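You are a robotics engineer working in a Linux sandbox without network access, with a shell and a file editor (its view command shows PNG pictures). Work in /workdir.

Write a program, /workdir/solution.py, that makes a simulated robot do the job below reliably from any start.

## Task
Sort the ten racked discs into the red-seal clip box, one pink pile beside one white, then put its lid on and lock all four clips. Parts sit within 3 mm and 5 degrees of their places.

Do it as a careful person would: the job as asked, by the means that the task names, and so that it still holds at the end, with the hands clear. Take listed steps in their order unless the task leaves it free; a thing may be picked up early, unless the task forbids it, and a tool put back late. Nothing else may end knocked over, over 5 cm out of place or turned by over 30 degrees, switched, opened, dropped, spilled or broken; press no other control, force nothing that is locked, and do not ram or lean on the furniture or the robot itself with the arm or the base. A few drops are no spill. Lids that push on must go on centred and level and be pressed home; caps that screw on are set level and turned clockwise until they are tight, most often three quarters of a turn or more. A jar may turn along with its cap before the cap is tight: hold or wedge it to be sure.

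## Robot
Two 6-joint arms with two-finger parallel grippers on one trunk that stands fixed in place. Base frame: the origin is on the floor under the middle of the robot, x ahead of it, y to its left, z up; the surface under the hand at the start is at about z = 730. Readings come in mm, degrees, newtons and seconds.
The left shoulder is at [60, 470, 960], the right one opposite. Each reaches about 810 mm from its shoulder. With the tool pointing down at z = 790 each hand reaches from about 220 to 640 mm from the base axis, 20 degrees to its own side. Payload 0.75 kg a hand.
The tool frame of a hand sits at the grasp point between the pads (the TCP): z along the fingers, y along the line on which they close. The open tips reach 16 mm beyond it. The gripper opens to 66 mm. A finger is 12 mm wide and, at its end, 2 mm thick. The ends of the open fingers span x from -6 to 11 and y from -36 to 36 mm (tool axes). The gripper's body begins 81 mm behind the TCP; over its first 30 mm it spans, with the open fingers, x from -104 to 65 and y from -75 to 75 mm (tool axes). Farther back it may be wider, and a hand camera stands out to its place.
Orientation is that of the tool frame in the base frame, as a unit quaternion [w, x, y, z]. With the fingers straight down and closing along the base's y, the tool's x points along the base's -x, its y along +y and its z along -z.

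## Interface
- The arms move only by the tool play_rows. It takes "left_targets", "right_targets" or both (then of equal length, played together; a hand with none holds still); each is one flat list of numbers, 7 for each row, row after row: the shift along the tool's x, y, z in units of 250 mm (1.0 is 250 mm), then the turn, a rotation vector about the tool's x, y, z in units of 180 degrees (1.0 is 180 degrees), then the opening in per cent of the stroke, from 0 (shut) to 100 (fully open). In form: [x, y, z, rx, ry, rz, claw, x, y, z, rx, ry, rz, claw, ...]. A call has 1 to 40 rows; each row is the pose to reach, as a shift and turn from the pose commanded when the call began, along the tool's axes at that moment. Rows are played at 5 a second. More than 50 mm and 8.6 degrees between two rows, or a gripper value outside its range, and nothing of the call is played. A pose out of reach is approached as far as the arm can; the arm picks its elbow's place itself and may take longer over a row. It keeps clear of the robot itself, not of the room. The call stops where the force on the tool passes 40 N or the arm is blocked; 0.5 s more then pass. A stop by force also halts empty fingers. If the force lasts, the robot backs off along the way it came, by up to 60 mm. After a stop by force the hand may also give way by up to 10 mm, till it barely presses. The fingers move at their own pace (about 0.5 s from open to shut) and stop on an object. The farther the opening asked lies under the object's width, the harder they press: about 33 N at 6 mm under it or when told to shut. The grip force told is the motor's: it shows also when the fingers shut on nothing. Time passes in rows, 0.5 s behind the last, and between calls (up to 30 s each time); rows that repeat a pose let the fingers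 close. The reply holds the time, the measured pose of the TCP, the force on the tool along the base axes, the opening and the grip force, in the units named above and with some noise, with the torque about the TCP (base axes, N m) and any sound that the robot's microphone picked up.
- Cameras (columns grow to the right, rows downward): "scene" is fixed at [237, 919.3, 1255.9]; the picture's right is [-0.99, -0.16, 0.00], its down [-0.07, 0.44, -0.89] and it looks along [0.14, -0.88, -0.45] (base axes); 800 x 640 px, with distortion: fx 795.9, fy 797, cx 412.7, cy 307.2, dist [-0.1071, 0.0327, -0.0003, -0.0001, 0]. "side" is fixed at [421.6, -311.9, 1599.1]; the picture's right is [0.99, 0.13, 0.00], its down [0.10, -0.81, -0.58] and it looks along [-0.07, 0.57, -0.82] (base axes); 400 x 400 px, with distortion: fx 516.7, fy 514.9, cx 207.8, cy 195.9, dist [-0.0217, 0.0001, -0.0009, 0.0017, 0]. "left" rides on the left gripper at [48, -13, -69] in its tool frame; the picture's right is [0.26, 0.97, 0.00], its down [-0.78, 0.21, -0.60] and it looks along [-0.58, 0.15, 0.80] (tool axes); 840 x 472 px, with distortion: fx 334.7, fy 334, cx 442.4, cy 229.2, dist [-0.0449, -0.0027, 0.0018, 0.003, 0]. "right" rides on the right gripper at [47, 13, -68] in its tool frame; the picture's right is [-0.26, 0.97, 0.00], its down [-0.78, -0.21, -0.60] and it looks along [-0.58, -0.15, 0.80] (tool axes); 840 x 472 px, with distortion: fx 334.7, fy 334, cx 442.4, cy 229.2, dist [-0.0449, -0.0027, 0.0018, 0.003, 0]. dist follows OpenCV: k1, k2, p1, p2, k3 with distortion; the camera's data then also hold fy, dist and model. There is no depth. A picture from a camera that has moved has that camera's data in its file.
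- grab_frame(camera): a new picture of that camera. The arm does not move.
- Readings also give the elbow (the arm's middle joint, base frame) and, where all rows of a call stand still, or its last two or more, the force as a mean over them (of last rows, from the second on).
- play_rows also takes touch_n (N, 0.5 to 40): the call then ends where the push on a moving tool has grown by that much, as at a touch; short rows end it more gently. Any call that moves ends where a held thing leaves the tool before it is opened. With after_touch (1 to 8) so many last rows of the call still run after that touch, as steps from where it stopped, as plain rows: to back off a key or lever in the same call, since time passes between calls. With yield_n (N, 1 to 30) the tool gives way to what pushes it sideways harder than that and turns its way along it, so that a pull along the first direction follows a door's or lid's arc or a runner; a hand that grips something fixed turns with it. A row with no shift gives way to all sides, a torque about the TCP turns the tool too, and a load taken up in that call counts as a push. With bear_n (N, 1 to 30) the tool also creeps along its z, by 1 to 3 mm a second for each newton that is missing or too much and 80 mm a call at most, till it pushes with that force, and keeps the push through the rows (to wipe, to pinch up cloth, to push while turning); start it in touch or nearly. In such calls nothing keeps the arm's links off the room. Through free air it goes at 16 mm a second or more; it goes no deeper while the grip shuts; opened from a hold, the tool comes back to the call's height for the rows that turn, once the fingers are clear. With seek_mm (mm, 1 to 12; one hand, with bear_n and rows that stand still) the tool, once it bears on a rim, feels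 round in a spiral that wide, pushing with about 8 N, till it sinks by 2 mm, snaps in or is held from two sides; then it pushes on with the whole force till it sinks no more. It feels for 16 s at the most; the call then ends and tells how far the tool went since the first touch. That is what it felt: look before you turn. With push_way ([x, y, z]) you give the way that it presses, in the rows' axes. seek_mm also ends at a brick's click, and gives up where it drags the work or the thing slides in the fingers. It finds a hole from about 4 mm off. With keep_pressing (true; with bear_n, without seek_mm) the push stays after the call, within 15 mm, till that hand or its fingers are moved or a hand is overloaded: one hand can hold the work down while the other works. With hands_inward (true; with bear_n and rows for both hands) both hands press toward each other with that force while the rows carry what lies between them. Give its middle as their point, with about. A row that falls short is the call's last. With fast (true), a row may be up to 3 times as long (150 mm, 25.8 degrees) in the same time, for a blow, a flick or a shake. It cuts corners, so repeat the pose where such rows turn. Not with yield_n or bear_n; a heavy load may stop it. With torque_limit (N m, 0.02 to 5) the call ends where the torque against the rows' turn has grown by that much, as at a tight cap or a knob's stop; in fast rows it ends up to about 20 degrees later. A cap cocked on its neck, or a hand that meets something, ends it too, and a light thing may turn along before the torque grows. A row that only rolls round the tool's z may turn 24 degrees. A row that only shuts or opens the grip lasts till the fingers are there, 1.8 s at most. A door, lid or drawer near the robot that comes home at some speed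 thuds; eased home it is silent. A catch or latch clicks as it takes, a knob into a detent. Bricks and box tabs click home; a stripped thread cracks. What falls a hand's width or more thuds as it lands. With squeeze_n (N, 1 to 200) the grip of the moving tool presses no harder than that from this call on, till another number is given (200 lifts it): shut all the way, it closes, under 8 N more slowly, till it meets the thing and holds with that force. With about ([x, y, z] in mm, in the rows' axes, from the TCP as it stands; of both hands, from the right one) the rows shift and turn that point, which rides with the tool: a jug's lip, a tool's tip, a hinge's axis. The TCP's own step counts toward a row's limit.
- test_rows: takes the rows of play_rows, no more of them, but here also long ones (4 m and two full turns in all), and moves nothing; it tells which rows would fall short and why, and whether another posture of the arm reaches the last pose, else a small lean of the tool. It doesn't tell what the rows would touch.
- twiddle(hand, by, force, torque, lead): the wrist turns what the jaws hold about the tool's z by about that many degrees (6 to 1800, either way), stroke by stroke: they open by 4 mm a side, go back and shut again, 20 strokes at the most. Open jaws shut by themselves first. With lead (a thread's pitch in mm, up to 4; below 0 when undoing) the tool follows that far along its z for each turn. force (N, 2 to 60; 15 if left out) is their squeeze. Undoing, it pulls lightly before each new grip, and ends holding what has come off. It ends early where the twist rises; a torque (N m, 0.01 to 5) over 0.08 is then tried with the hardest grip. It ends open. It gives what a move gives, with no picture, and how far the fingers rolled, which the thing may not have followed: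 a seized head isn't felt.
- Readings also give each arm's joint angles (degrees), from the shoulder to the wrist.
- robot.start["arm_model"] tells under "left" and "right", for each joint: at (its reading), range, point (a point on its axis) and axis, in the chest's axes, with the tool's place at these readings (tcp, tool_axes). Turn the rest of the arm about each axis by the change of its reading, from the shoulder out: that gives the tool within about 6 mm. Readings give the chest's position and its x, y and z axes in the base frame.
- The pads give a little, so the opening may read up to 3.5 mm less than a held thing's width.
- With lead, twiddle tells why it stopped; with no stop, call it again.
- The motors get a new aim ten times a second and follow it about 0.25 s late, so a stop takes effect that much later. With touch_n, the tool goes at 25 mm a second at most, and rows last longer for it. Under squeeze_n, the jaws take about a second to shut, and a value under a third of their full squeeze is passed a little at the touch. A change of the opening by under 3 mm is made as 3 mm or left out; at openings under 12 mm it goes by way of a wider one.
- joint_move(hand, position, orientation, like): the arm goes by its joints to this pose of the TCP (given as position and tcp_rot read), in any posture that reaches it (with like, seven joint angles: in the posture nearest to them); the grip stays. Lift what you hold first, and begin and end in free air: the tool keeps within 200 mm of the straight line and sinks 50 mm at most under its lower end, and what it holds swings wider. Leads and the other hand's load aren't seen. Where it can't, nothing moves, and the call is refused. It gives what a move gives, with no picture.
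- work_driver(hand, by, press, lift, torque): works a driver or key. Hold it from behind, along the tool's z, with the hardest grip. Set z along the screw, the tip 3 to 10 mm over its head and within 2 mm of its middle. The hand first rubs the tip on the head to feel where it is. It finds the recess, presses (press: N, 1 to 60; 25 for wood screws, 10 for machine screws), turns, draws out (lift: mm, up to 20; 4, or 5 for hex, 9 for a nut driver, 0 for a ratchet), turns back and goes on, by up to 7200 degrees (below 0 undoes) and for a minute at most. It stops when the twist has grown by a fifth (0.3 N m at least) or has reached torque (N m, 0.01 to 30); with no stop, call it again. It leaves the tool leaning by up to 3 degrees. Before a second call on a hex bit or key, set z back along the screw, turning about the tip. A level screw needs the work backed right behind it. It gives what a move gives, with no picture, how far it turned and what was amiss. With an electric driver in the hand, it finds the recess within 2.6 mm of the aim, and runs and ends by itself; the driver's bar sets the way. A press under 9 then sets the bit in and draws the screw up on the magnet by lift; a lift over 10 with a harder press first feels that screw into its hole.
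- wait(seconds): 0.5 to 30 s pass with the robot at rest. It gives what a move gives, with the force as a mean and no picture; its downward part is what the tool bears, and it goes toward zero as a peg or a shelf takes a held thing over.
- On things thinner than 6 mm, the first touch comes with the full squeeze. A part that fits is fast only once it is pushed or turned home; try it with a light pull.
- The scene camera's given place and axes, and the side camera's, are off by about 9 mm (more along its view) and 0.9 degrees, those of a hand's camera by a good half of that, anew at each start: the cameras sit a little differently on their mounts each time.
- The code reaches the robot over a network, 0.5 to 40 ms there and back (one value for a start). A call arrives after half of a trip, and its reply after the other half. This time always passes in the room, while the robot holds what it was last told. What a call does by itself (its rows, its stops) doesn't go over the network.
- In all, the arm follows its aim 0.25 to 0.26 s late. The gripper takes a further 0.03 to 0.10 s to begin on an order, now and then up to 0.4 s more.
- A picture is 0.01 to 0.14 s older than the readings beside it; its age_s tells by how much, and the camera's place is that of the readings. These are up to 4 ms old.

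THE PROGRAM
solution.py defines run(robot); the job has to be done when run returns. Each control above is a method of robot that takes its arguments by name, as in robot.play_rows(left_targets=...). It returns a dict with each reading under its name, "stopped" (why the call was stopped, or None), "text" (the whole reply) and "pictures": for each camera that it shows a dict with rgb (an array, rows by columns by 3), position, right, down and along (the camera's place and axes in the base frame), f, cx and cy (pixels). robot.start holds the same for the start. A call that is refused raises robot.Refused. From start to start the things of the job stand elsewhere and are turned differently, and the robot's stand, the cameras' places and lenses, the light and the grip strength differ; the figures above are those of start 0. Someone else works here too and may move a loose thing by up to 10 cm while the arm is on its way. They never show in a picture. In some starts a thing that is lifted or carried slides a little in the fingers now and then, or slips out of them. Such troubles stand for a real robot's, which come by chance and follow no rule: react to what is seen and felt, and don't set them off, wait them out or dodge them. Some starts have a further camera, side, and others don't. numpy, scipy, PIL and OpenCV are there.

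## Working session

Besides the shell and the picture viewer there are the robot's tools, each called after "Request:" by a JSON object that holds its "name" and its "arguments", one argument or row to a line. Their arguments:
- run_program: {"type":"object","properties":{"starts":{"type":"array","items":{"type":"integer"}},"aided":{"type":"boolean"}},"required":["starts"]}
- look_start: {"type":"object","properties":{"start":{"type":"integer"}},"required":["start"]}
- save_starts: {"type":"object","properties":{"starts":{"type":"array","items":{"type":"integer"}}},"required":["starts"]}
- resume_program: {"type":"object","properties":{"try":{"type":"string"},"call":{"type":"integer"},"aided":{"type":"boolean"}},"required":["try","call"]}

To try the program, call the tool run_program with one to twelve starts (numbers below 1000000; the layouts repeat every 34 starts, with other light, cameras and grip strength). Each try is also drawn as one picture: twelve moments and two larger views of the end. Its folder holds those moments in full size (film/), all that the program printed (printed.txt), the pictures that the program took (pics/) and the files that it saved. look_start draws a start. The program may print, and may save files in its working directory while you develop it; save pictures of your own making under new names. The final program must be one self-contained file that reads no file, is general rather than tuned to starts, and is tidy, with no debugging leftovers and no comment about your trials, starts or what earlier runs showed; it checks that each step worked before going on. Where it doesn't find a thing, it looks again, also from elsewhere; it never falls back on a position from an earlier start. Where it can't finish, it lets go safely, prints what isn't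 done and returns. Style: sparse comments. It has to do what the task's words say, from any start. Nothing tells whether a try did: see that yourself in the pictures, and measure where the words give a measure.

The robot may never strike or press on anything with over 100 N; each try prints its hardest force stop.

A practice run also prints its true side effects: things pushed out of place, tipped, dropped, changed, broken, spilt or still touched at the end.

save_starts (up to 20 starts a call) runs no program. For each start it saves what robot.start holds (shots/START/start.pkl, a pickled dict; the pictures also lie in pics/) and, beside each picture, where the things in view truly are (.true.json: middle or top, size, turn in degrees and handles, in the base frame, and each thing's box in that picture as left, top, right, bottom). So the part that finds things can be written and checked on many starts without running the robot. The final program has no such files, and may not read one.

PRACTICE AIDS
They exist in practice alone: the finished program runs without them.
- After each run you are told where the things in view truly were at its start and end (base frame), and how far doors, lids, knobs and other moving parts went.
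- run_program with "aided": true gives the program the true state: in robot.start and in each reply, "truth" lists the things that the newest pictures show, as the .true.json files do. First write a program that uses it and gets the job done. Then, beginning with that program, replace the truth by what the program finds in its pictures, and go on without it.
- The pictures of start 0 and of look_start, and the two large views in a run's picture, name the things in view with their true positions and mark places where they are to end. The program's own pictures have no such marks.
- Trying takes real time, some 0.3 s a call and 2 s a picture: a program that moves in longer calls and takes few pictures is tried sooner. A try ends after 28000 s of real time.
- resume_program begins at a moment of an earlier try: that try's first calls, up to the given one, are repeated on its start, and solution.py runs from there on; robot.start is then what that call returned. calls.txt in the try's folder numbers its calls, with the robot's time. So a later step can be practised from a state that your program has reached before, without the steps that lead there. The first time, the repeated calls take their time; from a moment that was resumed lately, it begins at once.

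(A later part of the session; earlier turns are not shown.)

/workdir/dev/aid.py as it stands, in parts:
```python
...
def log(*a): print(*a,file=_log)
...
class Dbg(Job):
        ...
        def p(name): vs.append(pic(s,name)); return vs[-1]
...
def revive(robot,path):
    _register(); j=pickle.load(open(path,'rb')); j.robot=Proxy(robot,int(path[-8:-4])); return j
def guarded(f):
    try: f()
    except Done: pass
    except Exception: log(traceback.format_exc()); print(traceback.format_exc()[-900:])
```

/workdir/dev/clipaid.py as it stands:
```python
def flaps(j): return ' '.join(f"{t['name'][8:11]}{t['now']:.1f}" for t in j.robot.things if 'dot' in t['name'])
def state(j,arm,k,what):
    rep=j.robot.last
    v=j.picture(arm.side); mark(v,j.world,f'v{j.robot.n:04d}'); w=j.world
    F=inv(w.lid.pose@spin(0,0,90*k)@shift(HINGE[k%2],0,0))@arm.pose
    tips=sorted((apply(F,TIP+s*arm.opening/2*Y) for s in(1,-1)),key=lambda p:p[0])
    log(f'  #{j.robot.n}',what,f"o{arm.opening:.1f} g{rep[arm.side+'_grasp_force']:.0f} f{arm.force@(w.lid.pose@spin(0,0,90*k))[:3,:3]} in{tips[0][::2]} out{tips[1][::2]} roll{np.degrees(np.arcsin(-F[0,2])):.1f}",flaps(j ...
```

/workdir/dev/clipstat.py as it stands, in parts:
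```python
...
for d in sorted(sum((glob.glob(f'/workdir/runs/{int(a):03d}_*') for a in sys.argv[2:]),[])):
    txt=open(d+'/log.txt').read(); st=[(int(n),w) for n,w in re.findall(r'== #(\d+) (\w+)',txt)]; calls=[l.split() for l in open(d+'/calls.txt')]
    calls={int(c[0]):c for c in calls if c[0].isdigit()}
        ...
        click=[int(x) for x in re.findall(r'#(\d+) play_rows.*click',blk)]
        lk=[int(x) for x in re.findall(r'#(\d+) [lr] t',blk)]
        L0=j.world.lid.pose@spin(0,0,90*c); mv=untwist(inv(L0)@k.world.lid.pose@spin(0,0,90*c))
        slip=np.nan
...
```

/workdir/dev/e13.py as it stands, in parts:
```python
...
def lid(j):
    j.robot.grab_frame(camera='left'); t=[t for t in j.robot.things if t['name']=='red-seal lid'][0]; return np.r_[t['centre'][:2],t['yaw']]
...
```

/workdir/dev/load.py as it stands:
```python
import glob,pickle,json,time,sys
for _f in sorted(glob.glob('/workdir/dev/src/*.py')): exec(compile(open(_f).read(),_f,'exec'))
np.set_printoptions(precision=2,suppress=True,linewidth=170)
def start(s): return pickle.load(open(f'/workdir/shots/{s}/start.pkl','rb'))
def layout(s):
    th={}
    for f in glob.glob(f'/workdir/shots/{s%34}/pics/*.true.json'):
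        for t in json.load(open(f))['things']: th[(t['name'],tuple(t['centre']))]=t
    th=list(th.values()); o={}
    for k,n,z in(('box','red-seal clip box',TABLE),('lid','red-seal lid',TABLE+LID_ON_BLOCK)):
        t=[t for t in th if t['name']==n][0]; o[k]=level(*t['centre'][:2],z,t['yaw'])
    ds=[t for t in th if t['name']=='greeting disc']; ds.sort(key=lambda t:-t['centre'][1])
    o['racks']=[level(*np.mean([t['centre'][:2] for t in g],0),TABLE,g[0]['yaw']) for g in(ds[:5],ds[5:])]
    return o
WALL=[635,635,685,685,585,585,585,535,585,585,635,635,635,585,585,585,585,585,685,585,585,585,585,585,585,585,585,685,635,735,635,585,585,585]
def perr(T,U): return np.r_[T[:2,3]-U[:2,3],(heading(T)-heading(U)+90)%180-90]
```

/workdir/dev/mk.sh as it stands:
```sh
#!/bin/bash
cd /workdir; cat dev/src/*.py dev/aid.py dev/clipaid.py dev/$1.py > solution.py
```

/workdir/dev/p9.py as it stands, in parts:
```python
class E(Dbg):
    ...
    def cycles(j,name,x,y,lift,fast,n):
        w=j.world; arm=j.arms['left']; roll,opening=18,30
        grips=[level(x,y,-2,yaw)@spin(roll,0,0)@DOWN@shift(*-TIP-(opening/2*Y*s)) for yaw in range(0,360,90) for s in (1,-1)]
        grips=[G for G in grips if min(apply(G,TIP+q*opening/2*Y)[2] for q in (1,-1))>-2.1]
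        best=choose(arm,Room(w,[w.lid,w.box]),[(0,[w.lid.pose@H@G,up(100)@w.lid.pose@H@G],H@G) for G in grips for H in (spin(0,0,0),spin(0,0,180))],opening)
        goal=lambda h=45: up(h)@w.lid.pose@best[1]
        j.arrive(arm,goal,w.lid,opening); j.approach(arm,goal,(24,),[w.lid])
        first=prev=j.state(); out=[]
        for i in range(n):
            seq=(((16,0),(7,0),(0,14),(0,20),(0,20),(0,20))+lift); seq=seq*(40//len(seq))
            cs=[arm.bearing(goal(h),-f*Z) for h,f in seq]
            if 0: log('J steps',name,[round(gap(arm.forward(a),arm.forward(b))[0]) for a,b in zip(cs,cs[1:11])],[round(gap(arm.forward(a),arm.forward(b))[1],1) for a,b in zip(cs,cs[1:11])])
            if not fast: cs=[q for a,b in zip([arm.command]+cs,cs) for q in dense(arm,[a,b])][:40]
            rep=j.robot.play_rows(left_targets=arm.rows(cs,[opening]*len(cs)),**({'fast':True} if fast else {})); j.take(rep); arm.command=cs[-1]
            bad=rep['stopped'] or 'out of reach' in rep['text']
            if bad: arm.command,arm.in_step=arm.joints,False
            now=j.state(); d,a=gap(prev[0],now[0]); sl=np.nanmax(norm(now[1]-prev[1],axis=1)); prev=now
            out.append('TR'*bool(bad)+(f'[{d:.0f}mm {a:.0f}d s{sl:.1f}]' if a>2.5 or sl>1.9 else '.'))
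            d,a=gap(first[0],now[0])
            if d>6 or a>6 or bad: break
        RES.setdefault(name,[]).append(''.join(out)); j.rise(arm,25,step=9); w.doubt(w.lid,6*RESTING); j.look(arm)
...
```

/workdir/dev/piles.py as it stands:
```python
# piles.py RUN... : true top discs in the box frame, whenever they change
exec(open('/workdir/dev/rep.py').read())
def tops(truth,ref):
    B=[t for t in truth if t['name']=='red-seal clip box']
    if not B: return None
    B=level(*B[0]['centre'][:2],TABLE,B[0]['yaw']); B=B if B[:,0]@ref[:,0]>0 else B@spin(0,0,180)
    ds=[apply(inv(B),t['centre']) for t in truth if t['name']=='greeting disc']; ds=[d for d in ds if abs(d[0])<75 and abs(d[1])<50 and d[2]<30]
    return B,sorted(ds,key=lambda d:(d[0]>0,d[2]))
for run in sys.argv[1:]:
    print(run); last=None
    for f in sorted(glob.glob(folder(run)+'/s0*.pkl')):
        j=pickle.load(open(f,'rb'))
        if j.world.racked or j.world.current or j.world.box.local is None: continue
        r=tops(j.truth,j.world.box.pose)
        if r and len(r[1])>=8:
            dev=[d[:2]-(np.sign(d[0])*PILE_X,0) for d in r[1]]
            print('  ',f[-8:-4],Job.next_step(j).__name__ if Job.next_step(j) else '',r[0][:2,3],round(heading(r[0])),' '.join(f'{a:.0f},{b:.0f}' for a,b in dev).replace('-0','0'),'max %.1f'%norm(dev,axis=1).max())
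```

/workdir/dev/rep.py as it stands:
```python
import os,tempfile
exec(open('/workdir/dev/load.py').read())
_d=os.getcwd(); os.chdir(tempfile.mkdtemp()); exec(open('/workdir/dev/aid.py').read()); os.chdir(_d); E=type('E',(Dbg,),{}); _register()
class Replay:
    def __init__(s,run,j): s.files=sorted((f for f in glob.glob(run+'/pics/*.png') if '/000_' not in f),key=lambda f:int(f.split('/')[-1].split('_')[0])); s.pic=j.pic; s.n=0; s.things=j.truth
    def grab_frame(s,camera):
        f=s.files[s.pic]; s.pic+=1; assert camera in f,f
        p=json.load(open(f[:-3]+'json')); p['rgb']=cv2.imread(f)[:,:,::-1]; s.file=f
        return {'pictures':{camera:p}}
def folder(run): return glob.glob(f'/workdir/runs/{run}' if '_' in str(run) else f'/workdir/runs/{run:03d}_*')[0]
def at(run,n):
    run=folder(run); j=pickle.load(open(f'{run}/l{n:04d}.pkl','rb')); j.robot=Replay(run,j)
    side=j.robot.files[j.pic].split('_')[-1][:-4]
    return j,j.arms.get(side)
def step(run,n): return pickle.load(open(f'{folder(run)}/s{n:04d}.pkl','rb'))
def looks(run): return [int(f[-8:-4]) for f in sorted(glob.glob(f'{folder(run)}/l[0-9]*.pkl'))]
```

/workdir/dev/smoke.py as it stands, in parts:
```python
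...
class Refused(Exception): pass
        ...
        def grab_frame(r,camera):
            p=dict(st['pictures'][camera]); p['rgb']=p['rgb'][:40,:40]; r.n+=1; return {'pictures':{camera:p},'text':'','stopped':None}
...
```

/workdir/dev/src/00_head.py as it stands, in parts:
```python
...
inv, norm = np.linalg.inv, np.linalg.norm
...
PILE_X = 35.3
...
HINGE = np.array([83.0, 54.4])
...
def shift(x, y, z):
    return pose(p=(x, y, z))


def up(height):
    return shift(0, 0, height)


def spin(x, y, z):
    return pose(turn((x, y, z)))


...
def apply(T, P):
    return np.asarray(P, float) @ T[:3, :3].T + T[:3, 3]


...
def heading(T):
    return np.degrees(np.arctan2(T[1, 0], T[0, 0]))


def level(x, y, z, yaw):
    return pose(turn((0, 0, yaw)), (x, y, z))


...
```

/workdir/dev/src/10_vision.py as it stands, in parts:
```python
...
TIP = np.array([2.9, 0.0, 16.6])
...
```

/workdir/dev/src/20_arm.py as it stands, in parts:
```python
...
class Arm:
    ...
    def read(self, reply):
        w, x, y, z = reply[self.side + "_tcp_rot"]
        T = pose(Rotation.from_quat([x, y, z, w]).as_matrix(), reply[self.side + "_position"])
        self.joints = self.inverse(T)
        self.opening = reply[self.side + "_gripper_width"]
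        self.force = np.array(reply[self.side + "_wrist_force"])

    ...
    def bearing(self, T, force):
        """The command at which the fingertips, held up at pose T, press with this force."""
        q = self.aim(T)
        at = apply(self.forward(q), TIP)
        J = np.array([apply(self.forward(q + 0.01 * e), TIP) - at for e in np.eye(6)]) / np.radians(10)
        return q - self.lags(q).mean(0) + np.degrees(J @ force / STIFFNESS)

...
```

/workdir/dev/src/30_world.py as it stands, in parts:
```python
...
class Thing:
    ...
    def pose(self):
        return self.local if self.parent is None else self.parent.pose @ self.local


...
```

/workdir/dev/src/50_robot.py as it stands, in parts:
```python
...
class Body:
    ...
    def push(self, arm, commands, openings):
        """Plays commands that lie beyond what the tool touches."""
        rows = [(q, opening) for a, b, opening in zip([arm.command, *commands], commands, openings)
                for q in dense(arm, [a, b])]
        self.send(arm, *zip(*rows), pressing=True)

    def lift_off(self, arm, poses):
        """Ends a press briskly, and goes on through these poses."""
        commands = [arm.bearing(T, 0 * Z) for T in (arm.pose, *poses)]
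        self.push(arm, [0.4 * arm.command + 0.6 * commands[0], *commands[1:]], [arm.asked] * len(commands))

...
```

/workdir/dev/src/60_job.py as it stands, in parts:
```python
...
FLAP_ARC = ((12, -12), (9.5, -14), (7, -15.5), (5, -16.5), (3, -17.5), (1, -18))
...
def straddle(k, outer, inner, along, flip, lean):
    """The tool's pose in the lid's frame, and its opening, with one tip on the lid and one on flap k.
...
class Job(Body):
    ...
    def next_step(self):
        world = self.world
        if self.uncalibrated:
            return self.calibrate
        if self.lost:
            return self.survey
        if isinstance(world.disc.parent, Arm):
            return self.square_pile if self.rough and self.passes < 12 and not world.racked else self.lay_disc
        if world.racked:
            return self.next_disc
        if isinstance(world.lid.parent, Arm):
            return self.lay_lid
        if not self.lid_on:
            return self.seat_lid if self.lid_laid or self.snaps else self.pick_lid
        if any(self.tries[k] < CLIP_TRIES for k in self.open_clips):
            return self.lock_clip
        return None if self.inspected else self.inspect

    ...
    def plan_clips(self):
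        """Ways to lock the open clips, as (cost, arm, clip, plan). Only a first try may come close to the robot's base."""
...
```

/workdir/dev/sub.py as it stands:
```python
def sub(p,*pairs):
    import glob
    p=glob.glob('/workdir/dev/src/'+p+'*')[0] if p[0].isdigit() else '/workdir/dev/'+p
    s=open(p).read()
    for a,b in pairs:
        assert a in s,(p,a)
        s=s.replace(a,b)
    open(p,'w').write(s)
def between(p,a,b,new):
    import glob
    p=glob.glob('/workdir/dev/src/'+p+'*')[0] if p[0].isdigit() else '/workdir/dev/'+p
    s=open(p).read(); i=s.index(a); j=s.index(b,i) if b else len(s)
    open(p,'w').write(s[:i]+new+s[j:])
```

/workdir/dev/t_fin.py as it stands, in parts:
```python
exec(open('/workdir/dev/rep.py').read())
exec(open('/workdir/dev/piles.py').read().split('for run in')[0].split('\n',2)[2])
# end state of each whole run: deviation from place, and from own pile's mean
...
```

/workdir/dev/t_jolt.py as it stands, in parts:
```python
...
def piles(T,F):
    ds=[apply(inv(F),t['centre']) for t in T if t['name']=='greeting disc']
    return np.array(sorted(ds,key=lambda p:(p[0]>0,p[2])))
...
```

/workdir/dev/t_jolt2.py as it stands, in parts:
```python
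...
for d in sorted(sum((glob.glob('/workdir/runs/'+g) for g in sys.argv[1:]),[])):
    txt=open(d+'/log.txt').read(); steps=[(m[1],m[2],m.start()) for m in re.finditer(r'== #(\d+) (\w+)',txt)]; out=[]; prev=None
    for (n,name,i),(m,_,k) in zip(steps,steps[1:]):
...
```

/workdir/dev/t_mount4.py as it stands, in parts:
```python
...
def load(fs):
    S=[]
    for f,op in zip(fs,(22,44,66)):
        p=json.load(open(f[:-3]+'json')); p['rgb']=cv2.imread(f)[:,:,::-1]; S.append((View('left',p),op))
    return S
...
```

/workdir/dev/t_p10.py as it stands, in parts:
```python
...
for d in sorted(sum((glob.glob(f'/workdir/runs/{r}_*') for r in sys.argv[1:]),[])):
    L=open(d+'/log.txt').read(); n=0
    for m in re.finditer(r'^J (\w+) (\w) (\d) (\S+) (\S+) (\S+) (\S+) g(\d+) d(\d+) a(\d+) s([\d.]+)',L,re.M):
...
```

```bash
cd /workdir && cat > dev/cliptab.py <<'EOF'
# cliptab.py RUN... : one line per squeeze
exec(open('/workdir/dev/rep.py').read())
exec(open('/workdir/dev/piles.py').read().split('for run in')[0].split('\n',2)[2])
rows=[]
for r in sys.argv[1:]:
  for d in sorted(glob.glob(f'/workdir/runs/{int(r):03d}_*')):
    L=open(d+'/log.txt').read(); T={int(l.split()[0]):(float(l.split()[1]),l.split()[3]) for l in open(d+'/calls.txt') if l[0].isdigit()}
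    st=[(int(n),s) for n,s in re.findall(r'== #(\d+) (\w+)',L)]
    for (n,s),(m,_) in zip(st,st[1:]):
        if s!='lock_clip': continue
        a,b=(pickle.load(open(f'{d}/s{x:04d}.pkl','rb')) for x in(n,m))
        ks=[k for k in range(4) if b.tries[k]>a.tries[k]]
        if not ks: continue
        k=ks[0]; ch=[c for c in a.plan_clips() if c[2]==k and c[1].side==b.last.side]; plan=ch[0][3] if ch else None
        seg=L[L.index(f'== #{n} '):L.index(f'== #{m} ')]
        dur=[(T[i][0]-T[i-1][0]) for i in range(n+1,m) if T[i][1]=='play_rows']; i=len(dur)-1-int(np.argmax([x>4 for x in dur[::-1]]))
        looks_=[int(x) for x in re.findall(r'\n  #(\d+) [lr] ',seg)]
        A,B=tops(a.truth,a.world.box.pose),tops(b.truth,a.world.box.pose)
        if not A or not B or len(A[1])!=len(B[1]): mv=None;sl=-1
        else:
            F=A[0]@spin(0,0,90*k); mv=np.r_[apply(inv(F),B[0][:3,3])[:2],(heading(B[0])-heading(A[0])+90)%180-90]; sl=norm((np.array(A[1])-B[1])[:,:2],axis=1).max()
        o=re.findall(r' o([\d.]+) ',seg)[-1]
        rows.append((sl,f"{d.split('/')[-1][:3]}_{d.split('start')[-1]} #{n} {b.last.side[0]} k{k} {np.array(plan)} extra{len(dur)-i-3} o{o} move{mv} slip{sl:.1f} {'STOP'*('stopped' in seg)}",len(dur)-i-3,k%2,float(o)))
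rows.sort(key=lambda r:-r[0])
for r in rows[:14]: print(r[1])
import collections
print(len(rows),sorted(collections.Counter((r[3],r[2]) for r in rows).items()))
print(np.percentile([r[4] for r in rows],[0,10,25,50,75,90,100]))
EOF
python3 dev/cliptab.py 87 88 89 96 104
```

```text
104_175 #558 l k1 [-48   0  90   0] extra1 o46.7 move[-6.6 -1.1  5. ] slip20.3 
104_164 #571 l k1 [-48   0 -90   0] extra7 o51.5 move[-7.9  1.   0. ] slip10.2 STOP
096_157 #557 l k3 [-48   0  90   0] extra0 o49.7 move[ -8.6 -11.   21. ] slip8.1 
096_156 #575 l k3 [-48   0 -90   0] extra0 o51.7 move[-9.6 -2.4  9. ] slip5.1 
104_170 #608 l k3 [-48   0 -90   0] extra0 o49.9 move[ -9.7 -10.1  13. ] slip3.9 
096_161 #535 l k2 [-48   0 -90   0] extra0 o50.4 move[-7.1 -9.9  9. ] slip3.4 
089_87 #531 l k1 [-48   0  90 -10] extra0 o50.6 move[-2.9 -1.3  3. ] slip3.0 
104_172 #769 l k2 [-48   0 -90  40] extra2 o48.4 move[0. 0. 0.] slip2.8 STOP
104_172 #756 l k3 [-48   0 -90 -20] extra0 o49.8 move[-2.6  3.4  1. ] slip2.3 
104_165 #603 l k1 [-48   0  90   0] extra1 o43.6 move[ 10.4 -10.6   0. ] slip2.2 
096_153 #530 l k2 [-48   0  90   0] extra1 o49.3 move[-2.   0.2  0. ] slip2.2 
096_157 #600 l k2 [-48.   -6.7  90.    0. ] extra-2 o49.1 move[ 5.5 -9.3 -1. ] slip2.0 
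104_171 #585 r k1 [-48   0 -90   0] extra0 o48.9 move[ 9.1 17.4  0. ] slip2.0 
096_153 #543 l k1 [-48   0  90   0] extra0 o50.2 move[-2.   0.2  0. ] slip2.0 
127 [((0, -2), 3), ((0, 0), 42), ((0, 1), 6), ((0, 2), 4), ((0, 3), 3), ((0, 4), 2), ((0, 5), 1), ((0, 7), 2), ((0, 8), 1), ((0, 9), 1), ((1, -2), 2), ((1, 0), 49), ((1, 1), 7), ((1, 2), 1), ((1, 5), 1), ((1, 7), 2)]
[37.2 46.5 48.5 49.4 50.  50.6 51.7]
```

```bash
cd /workdir && for c in 104_start175:558 096_start157:557 096_start156:575 104_start170:608 096_start161:535 089_start87:531; do r=${c%:*}; n=${c#*:}; echo $r; awk -v n=$n '$1>n && $1<n+16 {printf "%s:%.1f%s ",$1,$2-p,substr($4,1,1)} {p=$2}' runs/$r/calls.txt; echo; done; cat dev/p10.py | head -70
```

```text
104_start175
559:3.0p 560:0.0g 561:1.4p 562:1.2p 563:1.1p 564:0.0g 565:1.2p 566:1.2p 567:1.1p 568:7.5p 569:1.2p 570:0.7p 571:1.3p 572:0.1g 573:5.7p 
096_start157
558:5.0p 559:0.0g 560:1.4p 561:1.2p 562:1.1p 563:0.0g 564:1.2p 565:1.2p 566:1.1p 567:7.6p 568:0.7p 569:1.4p 570:0.0g 571:3.0p 572:0.0g 
096_start156
576:5.0p 577:0.0g 578:1.4p 579:0.0g 580:1.2p 581:1.2p 582:12.3p 583:1.3p 584:1.3p 585:0.0g 586:2.5p 587:0.0g 588:1.4p 589:0.1g 590:1.1p 
104_start170
609:4.8p 610:0.0g 611:1.4p 612:0.0g 613:1.2p 614:1.1p 615:7.8p 616:1.2p 617:1.3p 618:0.0g 619:2.9p 620:0.0g 621:1.4p 622:1.2p 623:1.1p 
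096_start161
536:5.0p 537:0.0g 538:1.4p 539:1.1p 540:0.0g 541:1.2p 542:1.1p 543:1.1p 544:7.8p 545:0.7p 546:1.3p 547:0.0g 548:7.5p 549:0.0g 550:1.4p 
089_start87
532:5.3p 533:0.0g 534:1.2p 535:0.0g 536:1.2p 537:1.1p 538:1.2p 539:7.7p 540:1.2p 541:1.4p 542:0.0g 543:3.8p 544:0.0g 545:1.4p 546:1.9p 
class P(Dbg):
    most=99
    def save(s,name): pass
    def report(s,*a): pass
    def state(j):
        for again in (0,1):
            T=j.robot.things; B=[t for t in T if t['name']=='red-seal clip box']
            if B:
                B=B[0]; F=level(*B['centre'],B['yaw']); ds=[p for p in (apply(inv(F),t['centre']) for t in T if t['name']=='greeting disc') if abs(p[0])<70 and abs(p[1])<45]
                if len(ds)>=2: return F,np.array(sorted(ds,key=lambda p:(p[0]>0,p[2])))[:,:2]
            if not again: j.robot.grab_frame(camera='scene')
    def cycle(j,arm,k,plan,V):
        L=j.world.lid.pose; outward=(L@spin(0,0,90*k))[:3,0]
        def stage(outer,inner,press,height=0):
            grip,width=straddle(k,outer,inner,*plan[1:])
            return arm.bearing(up(height)@L@grip,-press*(Z+(12-outer[0])/90*outward)),width
        st=[stage(FLAP_ARC[0],plan[0],p,h) for p,h in ((0,16),(0,7),(14,0),(18,0))]
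        c,w=zip(*st,*(stage(o,plan[0],20) for o in FLAP_ARC[1:]))
        j.push(arm,c+c[-1:]*2,[*w,*w[-1]-np.array([3,6])])
        g=j.robot.reply[arm.side+'_grasp_force']; o=arm.opening
        free=[arm.bearing(T,0*Z) for T in (arm.pose,*[arm.pose@up(-b) for b in (10,25,35)])]; half=0.4*arm.command+0.6*free[0]
        if V=='now':
            j.push(arm,[arm.command],[max(o-1.2,arm.asked)]); j.lift_off(arm,[arm.pose@up(-b) for b in (10,25,35)])
        if V=='open': j.push(arm,[arm.command]*2+[half]+free[1:],[min(o+10,66)]*6)
        if V=='both': j.push(arm,[half]+free[1:],[min(o+10,66)]*4)
        if V=='out':
            T=shift(*5*outward)@arm.pose; free=[arm.bearing(T@up(-b),0*Z) for b in (0,10,25,35)]; c=arm.bearing(T,-20*Z)
            j.push(arm,[c,c,0.4*c+0.6*free[0]]+free[1:],[min(o+10,66)]*6)
        return g
def probe(robot):
    j=P(Proxy(robot)); w=j.world; res={}
    def go(f):
        try: f()
        except Trouble as e: log('TROUBLE',e); j.withdraw()
    for _ in range(30):
        if sum(j.counts.values())>=2: break
        go(j.next_step())
    for _ in range(20):
        if j.lid_on and not j.open_clips: break
        go(j.survey if j.lost else j.lay_lid if isinstance(w.lid.parent,Arm) else j.lock_clip if j.lid_on else j.seat_lid if j.lid_laid or j.snaps else j.pick_lid)
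    n=0; home=w.lid.pose[:3,3].copy(); t0=time.time()
    for visit in range(VISITS):
        j.open_clips={0,1,2,3}; j.tries=[0]*4; ch=[c for c in j.plan_clips() if c[0]<20]
        if not ch: break
        _,arm,k,plan=min(ch,key=lambda c:c[0]/2+RNG.uniform(0,8)-(w.lid.pose[:3,3]-home)@(w.lid.pose@spin(0,0,90*c[2]))[:3,0]); j.last=arm
        grip,width=straddle(k,FLAP_ARC[0],*plan); goal=lambda h=45: up(h)@w.lid.pose@grip
        try:
            j.arrive(arm,goal,w.lid,width); prev=j.state()
            for _ in range(len(VS)):
                V=VS[n%len(VS)]; n+=1
                j.straight(arm,goal(24),step=10,opening=width); j.nudge(arm,goal(24),tries=2)
                w.doubt(w.lid,4*RESTING); g=j.cycle(arm,k,plan,V); seen=j.look(arm); now=j.state()
                if prev and now and len(prev[1])==len(now[1]):
                    d,a=gap(prev[0],now[0]); log('J',V,arm.side[0],k,*np.round(plan),'g%.0f d%.0f a%.0f s%.1f'%(g,d,a,norm(now[1]-prev[1],axis=1).max()))
                prev=now
                if w.lid not in seen: break
            n+=1
        except Trouble as e: log('TROUBLE',e); j.withdraw()
        go(lambda: j.lost and j.survey())
VS=['now','open','both','out']; VISITS=36
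def run(robot):
    guarded(lambda:probe(robot))
```

```bash
cd /workdir && cat > dev/p11.py <<'EOF'
CASES=[('104_start175',558,564,569),('096_start157',557,563,567),('096_start156',575,579,582),('104_start170',608,612,615),('096_start161',535,540,544)]
def show(j,k,what,F0=[]):
    r=j.robot; r.grab_frame(camera='scene'); T=list(r.things); r.grab_frame(camera=j.last.side); T+=[t for t in r.things if t['name'] not in [u['name'] for u in T]]
    B=[t for t in T if t['name']=='red-seal clip box'][0]; F=level(*B['centre'],B['yaw']); F=F if F[:,0]@j.world.lid.pose[:,0]>0 else F@spin(0,0,180)
    ds=sorted((p for p in (apply(inv(F),t['centre']) for t in T if t['name']=='greeting disc') if abs(p[0])<70 and abs(p[1])<45),key=lambda p:(p[0]>0,p[2]))
    a=j.last; rep=r.reply; a.read(rep); K=j.world.lid.pose@spin(0,0,90*k)@shift(HINGE[k%2],0,0); G=inv(K)@a.pose
    tips=sorted((apply(G,TIP+s*a.opening/2*Y) for s in(1,-1)),key=lambda p:p[0])
    print(what,B['centre'],B['yaw'],B['tilt'],f"o{a.opening:.1f} g{rep[a.side+'_grasp_force']:.0f} f{a.force@K[:3,:3]} in{tips[0]} out{tips[1]}",' '.join(f'{p[0]-np.sign(p[0])*PILE_X:.0f},{p[1]:.0f}' for p in ds))
def probe(robot):
    t=robot.start['time_s']; c=[]
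    for run_,n,l,call in CASES:
        T={int(x.split()[0]):float(x.split()[1]) for x in open(f'/workdir/runs/{run_}/calls.txt') if x[0].isdigit()}
        c.append((min(abs(T[i]-t) for i in(call,call+1,call-1)),run_,n,l))
    _,run_,n,l=min(c); j0=revive(robot,f'/workdir/runs/{run_}/s{n:04d}.pkl'); _,arm,k,plan=min(j0.plan_clips(),key=lambda c:c[0])
    j=revive(robot,f'/workdir/runs/{run_}/l{l:04d}.pkl'); arm=j.last; B=[t for t in j.truth if t['name']=='red-seal clip box'][0]; print(run_,k,plan,'before',B['centre'],B['yaw'])
    show(j,k,'now')
    L=j.world.lid.pose; outward=(L@spin(0,0,90*k))[:3,0]
    grip,width=straddle(k,FLAP_ARC[-1],*plan); arm.command=arm.bearing(L@grip,-20*(Z+11/90*outward)); arm.asked=width-6
    j.push(arm,[arm.command],[max(arm.opening-1.2,arm.asked)]); show(j,k,'relaxed')
    j.lift_off(arm,[arm.pose@up(-b) for b in (10,25,45)]); show(j,k,'lifted')
def run(robot):
    guarded(lambda:probe(robot))
EOF
dev/mk.sh p11
```

```text
(no output)
```

Request:
{"name": "resume_program", "arguments": {
  "try": "runs/104_start175",
  "call": 569,
  "aided": true
}}

```text
start 175: the program ran to its end; ended at 687 s after 2 calls; force stops 0; side effects: red box/cap is still touched; red box flap4 is still touched; picture: runs/105_start175/film.png
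truly, at the start (base frame, mm): red-seal clip box middle [328.0, 109.0, 760.0], turned -126.0 degrees; greeting disc middle [238.0, 319.0, 775.0], turned -83.0 degrees; greeting disc middle [274.0, 323.0, 775.0], turned -83.0 degrees; greeting disc middle [310.0, 328.0, 775.0], turned -83.0 degrees; greeting disc middle [345.0, 332.0, 775.0], turned -83.0 degrees; greeting disc middle [381.0, 337.0, 775.0], turned -83.0 degrees; greeting disc middle [268.0, -64.0, 775.0], turned -82.0 degrees; greeting disc middle [304.0, -60.0, 775.0], turned -82.0 degrees; greeting disc middle [339.0, -55.0, 775.0], turned -82.0 degrees; greeting disc middle [375.0, -50.0, 775.0], turned -82.0 degrees; greeting disc middle [411.0, -45.0, 775.0], turned -82.0 degrees; red-seal lid middle [499.0, 141.0, 776.0], turned -84.0 degrees; disc rack middle [339.0, -55.0, 744.0], turned -82.0 degrees; red lid one-dot clip middle [509.0, 49.0, 780.0], turned to 0.0 degrees (shut 90.0, open 0.0); red lid four-dot clip middle [435.0, 135.0, 780.0], turned to 0.0 degrees (shut 90.0, open 0.0); disc rack middle [310.0, 328.0, 744.0], turned -83.0 degrees
truly, at the end (base frame, mm): red-seal clip box middle [325.0, 112.0, 760.0], turned -126.0 degrees; greeting disc middle [343.0, 141.0, 734.0], turned -43.0 degrees; greeting disc middle [303.0, 84.0, 734.0], turned -28.0 degrees; greeting disc middle [345.0, 142.0, 733.0], turned -43.0 degrees; greeting disc middle [345.0, 142.0, 736.0], turned -43.0 degrees; greeting disc middle [303.0, 84.0, 736.0], turned -27.0 degrees; greeting disc middle [303.0, 84.0, 737.0], turned -36.0 degrees; greeting disc middle [344.0, 142.0, 737.0], turned -34.0 degrees; greeting disc middle [304.0, 83.0, 733.0], turned -44.0 degrees; greeting disc middle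 [344.0, 143.0, 738.0], turned -27.0 degrees; greeting disc middle [344.0, 143.0, 740.0], turned -29.0 degrees; red-seal lid middle [325.0, 113.0, 792.0], turned -126.0 degrees; red lid four-dot clip middle [281.0, 145.0, 785.0], turned to 90.0 degrees (shut 90.0, open 0.0); red lid one-dot clip middle [277.0, 46.0, 785.0], turned to 90.0 degrees (shut 90.0, open 0.0); red lid three-dot clip middle [374.0, 180.0, 785.0], turned to 90.0 degrees (shut 90.0, open 0.0); red lid two-dot clip middle [370.0, 80.0, 785.0], turned to 90.0 degrees (shut 90.0, open 0.0)
truly, parts that move: red lid one-dot clip turns from 90 (shut) to 0 (open) degrees: 0 at the start, 0 to 90 on the way, 90 at the end; red lid four-dot clip turns from 90 (shut) to 0 (open) degrees: 0 at the start, 0 to 90 on the way, 90 at the end; red lid three-dot clip turns from 90 (shut) to 0 (open) degrees: 0 at the start, 0 to 90 on the way, 90 at the end; red lid two-dot clip turns from 90 (shut) to 0 (open) degrees: 0 at the start, 0 to 90 on the way, 90 at the end
104_start175 1 (-48, 0, 90, 0) before [325.0, 113.0, 760.0] -126.0
Traceback (most recent call last):
  File "solution.py", line 2192, in guarded
    try: f()
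         ~^^
  File "solution.py", line 2225, in <lambda>
    guarded(lambda:probe(robot))
                   ~~~~~^^^^^^^
  File "solution.py", line 2219, in probe
    show(j,k,'now')
    ~~~~^^^^^^^^^^^
  File "solution.py", line 2209, in show
    a=j.last; rep=r.reply; a.read(rep); K=j.world.lid.pose@spin(0,0,90*k)@shift(HINGE[k%2],0,0); G=inv(K)@a.pose
                           ~~~~~~^^^^^
  File "solution.py", line 465, in read
    w, x, y, z = reply[self.side + "_tcp_rot"]
                 ~~~~~^^^^^^^^^^^^^^^^^^^^^^^^
KeyError: 'left_tcp_rot'
```

Request:
{"name": "resume_program", "arguments": {
  "try": "runs/096_start157",
  "call": 567,
  "aided": true
}}

```text
start 157: the program ran to its end; ended at 686 s after 2 calls; force stops 0; side effects: red box/cap is still touched; red box flap2 is still touched; picture: runs/106_start157/film.png
truly, at the start (base frame, mm): red-seal clip box middle [311.0, 50.0, 760.0], turned 148.0 degrees; greeting disc middle [349.0, 252.0, 775.0], turned -111.0 degrees; greeting disc middle [382.0, 239.0, 775.0], turned -111.0 degrees; greeting disc middle [416.0, 226.0, 775.0], turned -111.0 degrees; greeting disc middle [449.0, 212.0, 775.0], turned -111.0 degrees; greeting disc middle [483.0, 199.0, 775.0], turned -111.0 degrees; greeting disc middle [339.0, -179.0, 775.0], turned -64.0 degrees; greeting disc middle [371.0, -163.0, 775.0], turned -64.0 degrees; greeting disc middle [404.0, -147.0, 775.0], turned -64.0 degrees; greeting disc middle [436.0, -131.0, 775.0], turned -64.0 degrees; greeting disc middle [468.0, -115.0, 775.0], turned -64.0 degrees; red-seal lid middle [489.0, 40.0, 776.0], turned -91.0 degrees; red lid three-dot clip middle [491.0, 133.0, 780.0], turned to 0.0 degrees (shut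 90.0, open 0.0); disc rack middle [416.0, 226.0, 744.0], turned -111.0 degrees; red lid four-dot clip middle [424.0, 42.0, 780.0], turned to 0.0 degrees (shut 90.0, open 0.0); disc rack middle [404.0, -147.0, 744.0], turned -64.0 degrees
truly, at the end (base frame, mm): red-seal clip box middle [312.0, 50.0, 760.0], turned 149.0 degrees; greeting disc middle [281.0, 68.0, 733.0], turned -114.0 degrees; greeting disc middle [343.0, 32.0, 733.0], turned -128.0 degrees; greeting disc middle [283.0, 67.0, 736.0], turned -113.0 degrees; greeting disc middle [282.0, 69.0, 734.0], turned -114.0 degrees; greeting disc middle [343.0, 32.0, 736.0], turned -128.0 degrees; greeting disc middle [342.0, 31.0, 734.0], turned -84.0 degrees; greeting disc middle [282.0, 69.0, 737.0], turned -154.0 degrees; greeting disc middle [342.0, 31.0, 737.0], turned -86.0 degrees; greeting disc middle [281.0, 68.0, 738.0], turned -157.0 degrees; greeting disc middle [282.0, 68.0, 740.0], turned -154.0 degrees; red-seal lid middle [312.0, 50.0, 792.0], turned 149.0 degrees; red lid two-dot clip middle [283.0, 2.0, 785.0], turned to 90.0 degrees (shut 90.0, open 0.0); red lid three-dot clip middle [391.0, 2.0, 795.0], turned to 0.0 degrees (shut 90.0, open 0.0); red lid four-dot clip middle [345.0, 105.0, 795.0], turned to 0.0 degrees (shut 90.0, open 0.0); red lid one-dot clip middle [233.0, 97.0, 795.0], turned to 0.0 degrees (shut 90.0, open 0.0)
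truly, parts that move: red lid three-dot clip turns from 90 (shut) to 0 (open) degrees: 0 at the start, 0 to 0 on the way, 0 at the end; red lid four-dot clip turns from 90 (shut) to 0 (open) degrees: 0 at the start, 0 to 0 on the way, 0 at the end; red lid one-dot clip turns from 90 (shut) to 0 (open) degrees: 0 at the start, 0 to 0 on the way, 0 at the end; red lid two-dot clip turns from 90 (shut) to 0 (open) degrees: 0 at the start, 0 to 90 on the way, 90 at the end
096_start157 3 (-48, 0, 90, 0) before [312.0, 49.0, 760.0] 149.0
Traceback (most recent call last):
  File "solution.py", line 2192, in guarded
    try: f()
         ~^^
  File "solution.py", line 2225, in <lambda>
    guarded(lambda:probe(robot))
                   ~~~~~^^^^^^^
  File "solution.py", line 2219, in probe
    show(j,k,'now')
    ~~~~^^^^^^^^^^^
  File "solution.py", line 2209, in show
    a=j.last; rep=r.reply; a.read(rep); K=j.world.lid.pose@spin(0,0,90*k)@shift(HINGE[k%2],0,0); G=inv(K)@a.pose
                           ~~~~~~^^^^^
  File "solution.py", line 465, in read
    w, x, y, z = reply[self.side + "_tcp_rot"]
                 ~~~~~^^^^^^^^^^^^^^^^^^^^^^^^
KeyError: 'left_tcp_rot'
```

Request:
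{"name": "resume_program", "arguments": {
  "try": "runs/104_start170",
  "call": 615,
  "aided": true
}}

```text
start 170: the program ran to its end; ended at 723 s after 2 calls; force stops 0; side effects: red box/cap is still touched; red box flap2 is still touched; picture: runs/107_start170/film.png
truly, at the start (base frame, mm): red-seal clip box middle [394.0, 158.0, 760.0], turned -133.0 degrees; greeting disc middle [428.0, 398.0, 775.0], turned -115.0 degrees; greeting disc middle [461.0, 383.0, 775.0], turned -115.0 degrees; greeting disc middle [494.0, 368.0, 775.0], turned -115.0 degrees; greeting disc middle [526.0, 353.0, 775.0], turned -115.0 degrees; greeting disc middle [559.0, 338.0, 775.0], turned -115.0 degrees; greeting disc middle [327.0, -4.0, 775.0], turned -90.0 degrees; greeting disc middle [363.0, -4.0, 775.0], turned -90.0 degrees; greeting disc middle [399.0, -4.0, 775.0], turned -90.0 degrees; greeting disc middle [435.0, -5.0, 775.0], turned -90.0 degrees; greeting disc middle [471.0, -5.0, 775.0], turned -90.0 degrees; red-seal lid middle [564.0, 180.0, 776.0], turned -96.0 degrees; disc rack middle [399.0, -4.0, 744.0], turned -90.0 degrees; disc rack middle [494.0, 368.0, 744.0], turned -115.0 degrees; red lid three-dot clip middle [574.0, 272.0, 780.0], turned to 0.0 degrees (shut 90.0, open 0.0); red lid four-dot clip middle [500.0, 187.0, 780.0], turned to 0.0 degrees (shut 90.0, open 0.0)
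truly, at the end (base frame, mm): red-seal clip box middle [393.0, 157.0, 760.0], turned -132.0 degrees; greeting disc middle [417.0, 184.0, 736.0], turned 145.0 degrees; greeting disc middle [368.0, 131.0, 733.0], turned 131.0 degrees; greeting disc middle [417.0, 184.0, 733.0], turned 146.0 degrees; greeting disc middle [416.0, 182.0, 734.0], turned 148.0 degrees; greeting disc middle [369.0, 131.0, 737.0], turned -5.0 degrees; greeting disc middle [369.0, 131.0, 736.0], turned -47.0 degrees; greeting disc middle [416.0, 184.0, 737.0], turned -40.0 degrees; greeting disc middle [369.0, 131.0, 734.0], turned -45.0 degrees; greeting disc middle [416.0, 185.0, 738.0], turned -32.0 degrees; greeting disc middle [415.0, 185.0, 740.0], turned -32.0 degrees; red-seal lid middle [393.0, 157.0, 792.0], turned -131.0 degrees; red lid two-dot clip middle [434.0, 121.0, 785.0], turned to 90.0 degrees (shut 90.0, open 0.0); red lid one-dot clip middle [338.0, 95.0, 785.0], turned to 90.0 degrees (shut 90.0, open 0.0); red lid three-dot clip middle [447.0, 219.0, 785.0], turned to 90.0 degrees (shut 90.0, open 0.0); red lid four-dot clip middle [344.0, 200.0, 795.0], turned to 0.0 degrees (shut 90.0, open 0.0)
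truly, parts that move: red lid three-dot clip turns from 90 (shut) to 0 (open) degrees: 0 at the start, 0 to 90 on the way, 90 at the end; red lid four-dot clip turns from 90 (shut) to 0 (open) degrees: 0 at the start, 0 to 0 on the way, 0 at the end; red lid one-dot clip turns from 90 (shut) to 0 (open) degrees: 0 at the start, 0 to 90 on the way, 90 at the end; red lid two-dot clip turns from 90 (shut) to 0 (open) degrees: 0 at the start, 0 to 90 on the way, 90 at the end
104_start170 3 (-48, 0, -90, 0) before [393.0, 157.0, 760.0] -132.0
Traceback (most recent call last):
  File "solution.py", line 2192, in guarded
    try: f()
         ~^^
  File "solution.py", line 2225, in <lambda>
    guarded(lambda:probe(robot))
                   ~~~~~^^^^^^^
  File "solution.py", line 2219, in probe
    show(j,k,'now')
    ~~~~^^^^^^^^^^^
  File "solution.py", line 2209, in show
    a=j.last; rep=r.reply; a.read(rep); K=j.world.lid.pose@spin(0,0,90*k)@shift(HINGE[k%2],0,0); G=inv(K)@a.pose
                           ~~~~~~^^^^^
  File "solution.py", line 465, in read
    w, x, y, z = reply[self.side + "_tcp_rot"]
                 ~~~~~^^^^^^^^^^^^^^^^^^^^^^^^
KeyError: 'left_tcp_rot'
```

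```bash
cd /workdir && python3 - <<'EOF'
exec(open('/workdir/dev/sub.py').read())
sub('p11.py',("    r=j.robot; r.grab_frame","    r=j.robot; rep=r.reply; r.grab_frame"),("a=j.last; rep=r.reply; a.read(rep)","a=j.last; r.reply=rep; a.read(rep)"),
("f{a.force@K[:3,:3]} in","f{a.force@K[:3,:3]} tq{100*np.array(rep[a.side+'_torque'])@K[:3,:3]} yaw{np.degrees(np.arctan(G[1,1]/G[0,1])):.1f} in"))
EOF
dev/mk.sh p11
```

```text
(no output)
```

Request:
{"name": "resume_program", "arguments": {
  "try": "runs/096_start157",
  "call": 567,
  "aided": true
}}

```text
start 157: the program ran to its end; ended at 689 s after 8 calls; force stops 0; side effects: none; picture: runs/108_start157/film.png
truly, at the start (base frame, mm): red-seal clip box middle [311.0, 50.0, 760.0], turned 148.0 degrees; greeting disc middle [349.0, 252.0, 775.0], turned -111.0 degrees; greeting disc middle [382.0, 239.0, 775.0], turned -111.0 degrees; greeting disc middle [416.0, 226.0, 775.0], turned -111.0 degrees; greeting disc middle [449.0, 212.0, 775.0], turned -111.0 degrees; greeting disc middle [483.0, 199.0, 775.0], turned -111.0 degrees; greeting disc middle [339.0, -179.0, 775.0], turned -64.0 degrees; greeting disc middle [371.0, -163.0, 775.0], turned -64.0 degrees; greeting disc middle [404.0, -147.0, 775.0], turned -64.0 degrees; greeting disc middle [436.0, -131.0, 775.0], turned -64.0 degrees; greeting disc middle [468.0, -115.0, 775.0], turned -64.0 degrees; red-seal lid middle [489.0, 40.0, 776.0], turned -91.0 degrees; red lid three-dot clip middle [491.0, 133.0, 780.0], turned to 0.0 degrees (shut 90.0, open 0.0); disc rack middle [416.0, 226.0, 744.0], turned -111.0 degrees; red lid four-dot clip middle [424.0, 42.0, 780.0], turned to 0.0 degrees (shut 90.0, open 0.0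); disc rack middle [404.0, -147.0, 744.0], turned -64.0 degrees
truly, at the end (base frame, mm): red-seal clip box middle [312.0, 51.0, 760.0], turned 149.0 degrees; greeting disc middle [282.0, 70.0, 733.0], turned -114.0 degrees; greeting disc middle [284.0, 69.0, 736.0], turned -113.0 degrees; greeting disc middle [282.0, 71.0, 734.0], turned -114.0 degrees; greeting disc middle [342.0, 33.0, 734.0], turned -84.0 degrees; greeting disc middle [282.0, 70.0, 737.0], turned -154.0 degrees; greeting disc middle [342.0, 33.0, 737.0], turned -86.0 degrees; greeting disc middle [282.0, 70.0, 739.0], turned -157.0 degrees; greeting disc middle [283.0, 70.0, 740.0], turned -154.0 degrees; red-seal lid middle [312.0, 51.0, 792.0], turned 149.0 degrees; red lid two-dot clip middle [284.0, 4.0, 785.0], turned to 90.0 degrees (shut 90.0, open 0.0); red lid three-dot clip middle [391.0, 4.0, 795.0], turned to 0.0 degrees (shut 90.0, open 0.0); red lid one-dot clip middle [233.0, 99.0, 795.0], turned to 0.0 degrees (shut 90.0, open 0.0); red lid four-dot clip middle [346.0, 107.0, 795.0], turned to 0.0 degrees (shut 90.0, open 0.0); disc rack middle [403.0, -147.0, 744.0], turned -64.0 degrees; lid block middle [489.0, 40.0, 752.0], turned -91.0 degrees
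truly, parts that move: red lid three-dot clip turns from 90 (shut) to 0 (open) degrees: 0 at the start, 0 to 0 on the way, 0 at the end; red lid four-dot clip turns from 90 (shut) to 0 (open) degrees: 0 at the start, 0 to 0 on the way, 0 at the end; red lid two-dot clip turns from 90 (shut) to 0 (open) degrees: 90 at the start, 90 to 90 on the way, 90 at the end; red lid one-dot clip turns from 90 (shut) to 0 (open) degrees: 0 at the start, 0 to 0 on the way, 0 at the end
096_start157 3 (-48, 0, 90, 0) before [312.0, 49.0, 760.0] 149.0
now [312.0, 50.0, 760.0] 149.0 0 o50.6 g11 f[-4.  -7.9 22.1] tq[ 2.9  2.9 -1. ] yaw0.6 in[-46.6  -0.6  -1.2] out[  1.7  -0.1 -16.4] -1,-1 -0,1 2,-0 -0,1 -1,-1 0,-0 0,-1 1,1 0,-1
relaxed [312.0, 50.0, 760.0] 149.0 0 o50.9 g3 f[ -5.5 -11.1  22.5] tq[-2.4 19.6  3. ] yaw0.5 in[-46.7  -0.5  -1.2] out[  1.9  -0.1 -16.6] -1,-1 -0,1 2,-0 -0,1 -1,-1 1,0 0,-1 0,-1
lifted [312.0, 51.0, 760.0] 149.0 0 o49.7 g0 f[ 0.   2.1 -6.9] tq[25.9 -4.3 -8. ] yaw0.4 in[-36.6  -2.3  30.5] out[10.5 -1.9 14.8] -0,1 -1,2 2,1 -0,1 -0,1 1,1 -0,0 -0,0
```

```bash
cd /workdir && cat > /tmp/j.py <<'EOF'
import glob,collections,numpy as np,sys
R=[]
for f in sorted(glob.glob('/workdir/runs/*/log.txt')):
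    for l in open(f):
        if l.startswith('J '): R.append((f.split('/')[-2],l.split()))
print(collections.Counter((r[:3],l[1]) for r,l in R))
print([l for r,l in R if r[:3]=='103'][:2])
T=collections.defaultdict(list)
for r,l in R:
    if r[:3]=='103':
        s=float(l[-1][1:]); a=float(l[-2][1:]); T[l[1],int(l[3])%2,abs(float(l[7]))].append((s>3,a>3))
for k in sorted(T): print(k,len(T[k]),np.sum(T[k],0))
EOF
python3 /tmp/j.py; cat dev/p9.py | head -60
```

```text
Counter({('103', 'both'): 207, ('103', 'now'): 206, ('103', 'out'): 205, ('103', 'open'): 204, ('084', 'l'): 21, ('079', 'l'): 20, ('077', 'l'): 16, ('078', 'l'): 13, ('076', 'l'): 12, ('085', 'TROUBLE'): 9, ('076', 'r'): 8, ('085', 'r'): 6, ('076', 'TROUBLE'): 5, ('045', 'touch'): 4, ('045', 'r3'): 4, ('045', 'r6'): 4, ('045', 'r8'): 4, ('045', 'r9'): 4, ('045', 'open'): 4, ('045', 'up'): 4, ('046', 'touch'): 4, ('046', 'r10'): 4, ('046', 'open'): 4, ('046', 'up'): 4, ('047', 'left'): 4, ('047', 'touch'): 4, ('047', 'r10'): 4, ('047', 'open'): 4, ('047', 'up'): 4, ('048', 'left'): 4, ('048', 'touch'): 4, ('048', 'r10'): 4, ('048', 'fin'): 4, ('080', 'one'): 4, ('080', 'both'): 4, ('080', 'onefar'): 4, ('101', 'steps'): 4, ('045', 'r10'): 3, ('048', 'open'): 3, ('048', 'up'): 3, ('045', 'right'): 2, ('045', 'left'): 2, ('046', 'right'): 2, ('046', 'left'): 2, ('084', 'TROUBLE'): 2, ('085', 'l'): 2, ('086', 'time_s:'): 2, ('047', 'fin'): 1, ('048', 'TROUBLE'): 1, ('078', 'TROUBLE'): 1, ('081', '0,6'): 1, ('081', '15,6'): 1, ('081', '32,6'): 1, ('081', '35,0'): 1, ('081', '0,30'): 1, ('082', '0,30,20'): 1, ('082', '0,20,20'): 1, ('082', '55,0,20'): 1, ('082', '35,0,8'): 1, ('082', '35,25,20'): 1, ('083', 'TROUBLE'): 1, ('083', '35,0,20'): 1, ('083', '0,6,20'): 1, ('083', '35,0,12'): 1, ('086', 'zero'): 1, ('086',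 'up'): 1, ('086', 'r01'): 1, ('086', 'r0-1'): 1, ('086', 'r11'): 1, ('086', 'r1-1'): 1, ('086', 'r21'): 1, ('086', 'r2-1'): 1, ('101', 'slow'): 1, ('101', 'now'): 1, ('101', 'row'): 1, ('101', 'fast'): 1, ('102', 'slow35'): 1, ('102', 'now35'): 1, ('102', 'slow6'): 1, ('102', 'now6'): 1})
[['J', 'both', 'r', '2', '-48', '0', '90', '-20', 'g13', 'd4', 'a2', 's0.9'], ['J', 'out', 'r', '2', '-48', '0', '90', '-20', 'g10', 'd2', 'a0', 's1.0']]
('both', 0, 0.0) 58 [5 0]
('both', 0, 10.0) 5 [1 0]
('both', 0, 20.0) 22 [2 0]
('both', 0, 30.0) 7 [0 0]
('both', 0, 40.0) 2 [1 0]
('both', 1, 0.0) 97 [57  0]
('both', 1, 10.0) 5 [0 0]
('both', 1, 20.0) 8 [2 0]
('both', 1, 30.0) 3 [1 0]
('now', 0, 0.0) 57 [1 0]
('now', 0, 10.0) 5 [0 0]
('now', 0, 20.0) 21 [0 0]
('now', 0, 30.0) 7 [0 0]
('now', 0, 40.0) 2 [0 0]
('now', 1, 0.0) 98 [1 1]
('now', 1, 10.0) 5 [0 0]
('now', 1, 20.0) 8 [0 0]
('now', 1, 30.0) 3 [0 0]
('open', 0, 0.0) 57 [7 1]
('open', 0, 10.0) 5 [1 0]
('open', 0, 20.0) 21 [1 0]
('open', 0, 30.0) 7 [2 0]
('open', 0, 40.0) 2 [1 0]
('open', 1, 0.0) 96 [53  0]
('open', 1, 10.0) 5 [1 0]
('open', 1, 20.0) 8 [3 0]
('open', 1, 30.0) 3 [2 0]
('out', 0, 0.0) 56 [4 0]
('out', 0, 10.0) 5 [0 0]
('out', 0, 20.0) 21 [1 0]
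('out', 0, 30.0) 7 [3 0]
('out', 0, 40.0) 2 [0 0]
('out', 1, 0.0) 98 [58  1]
('out', 1, 10.0) 5 [1 0]
('out', 1, 20.0) 8 [1 0]
('out', 1, 30.0) 3 [2 0]
class E(Dbg):
    def state(j):
        j.robot.grab_frame(camera='scene'); T=j.robot.things
        B=[t for t in T if t['name']=='red-seal clip box'][0]; F=level(*B['centre'],B['yaw'])
        ds=sorted((apply(inv(F),t['centre']) for t in T if t['name']=='greeting disc'),key=lambda p:(p[0]>0,p[2]))
        return F,np.array([np.mean([d[:2] for d in ds if d[0]*s>0] or [[np.nan]*2],0) for s in (1,-1)])
    def cycles(j,name,x,y,lift,fast,n):
        w=j.world; arm=j.arms['left']; roll,opening=18,30
        grips=[level(x,y,-2,yaw)@spin(roll,0,0)@DOWN@shift(*-TIP-(opening/2*Y*s)) for yaw in range(0,360,90) for s in (1,-1)]
        grips=[G for G in grips if min(apply(G,TIP+q*opening/2*Y)[2] for q in (1,-1))>-2.1]
        best=choose(arm,Room(w,[w.lid,w.box]),[(0,[w.lid.pose@H@G,up(100)@w.lid.pose@H@G],H@G) for G in grips for H in (spin(0,0,0),spin(0,0,180))],opening)
        goal=lambda h=45: up(h)@w.lid.pose@best[1]
        j.arrive(arm,goal,w.lid,opening); j.approach(arm,goal,(24,),[w.lid])
        first=prev=j.state(); out=[]
        for i in range(n):
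            seq=(((16,0),(7,0),(0,14),(0,20),(0,20),(0,20))+lift); seq=seq*(40//len(seq))
            cs=[arm.bearing(goal(h),-f*Z) for h,f in seq]
            if 0: log('J steps',name,[round(gap(arm.forward(a),arm.forward(b))[0]) for a,b in zip(cs,cs[1:11])],[round(gap(arm.forward(a),arm.forward(b))[1],1) for a,b in zip(cs,cs[1:11])])
            if not fast: cs=[q for a,b in zip([arm.command]+cs,cs) for q in dense(arm,[a,b])][:40]
            rep=j.robot.play_rows(left_targets=arm.rows(cs,[opening]*len(cs)),**({'fast':True} if fast else {})); j.take(rep); arm.command=cs[-1]
            bad=rep['stopped'] or 'out of reach' in rep['text']
            if bad: arm.command,arm.in_step=arm.joints,False
            now=j.state(); d,a=gap(prev[0],now[0]); sl=np.nanmax(norm(now[1]-prev[1],axis=1)); prev=now
            out.append('TR'*bool(bad)+(f'[{d:.0f}mm {a:.0f}d s{sl:.1f}]' if a>2.5 or sl>1.9 else '.'))
            d,a=gap(first[0],now[0])
            if d>6 or a>6 or bad: break
        RES.setdefault(name,[]).append(''.join(out)); j.rise(arm,25,step=9); w.doubt(w.lid,6*RESTING); j.look(arm)
RES={}
def trials(robot,run,n):
    j=revive(robot,f'/workdir/runs/{run}/s{n:04d}.pkl'); j.__class__=E; j.save=lambda name:0
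    for r in range(ROUNDS):
        for m in MODES:
            try: j.cycles(*m)
            except Trouble as e: log('J TROUBLE',e); j.withdraw()
    for k,v in RES.items(): log('J',k,sum(x.count('.') - x.count('[') for x in v),sum(x.count('[') for x in v),'|'.join(v))
ROUNDS=4
SLOW,NOW=((0,8),(0,2),(3,0),(16,0)),((0,8),(10,0),(25,0),(25,0))
MODES=[('slow35',35,0,SLOW,0,4),('now35',35,0,NOW,0,4),('slow6',0,6,SLOW,0,4),('now6',0,6,NOW,0,4)]
STATES={666:('096_start157',557),773:('096_start154',606),686:('096_start156',575)}
def run(robot):
    t=robot.start['time_s']; guarded(lambda: trials(robot,*STATES[min(STATES,key=lambda k:abs(k-t))]))
```

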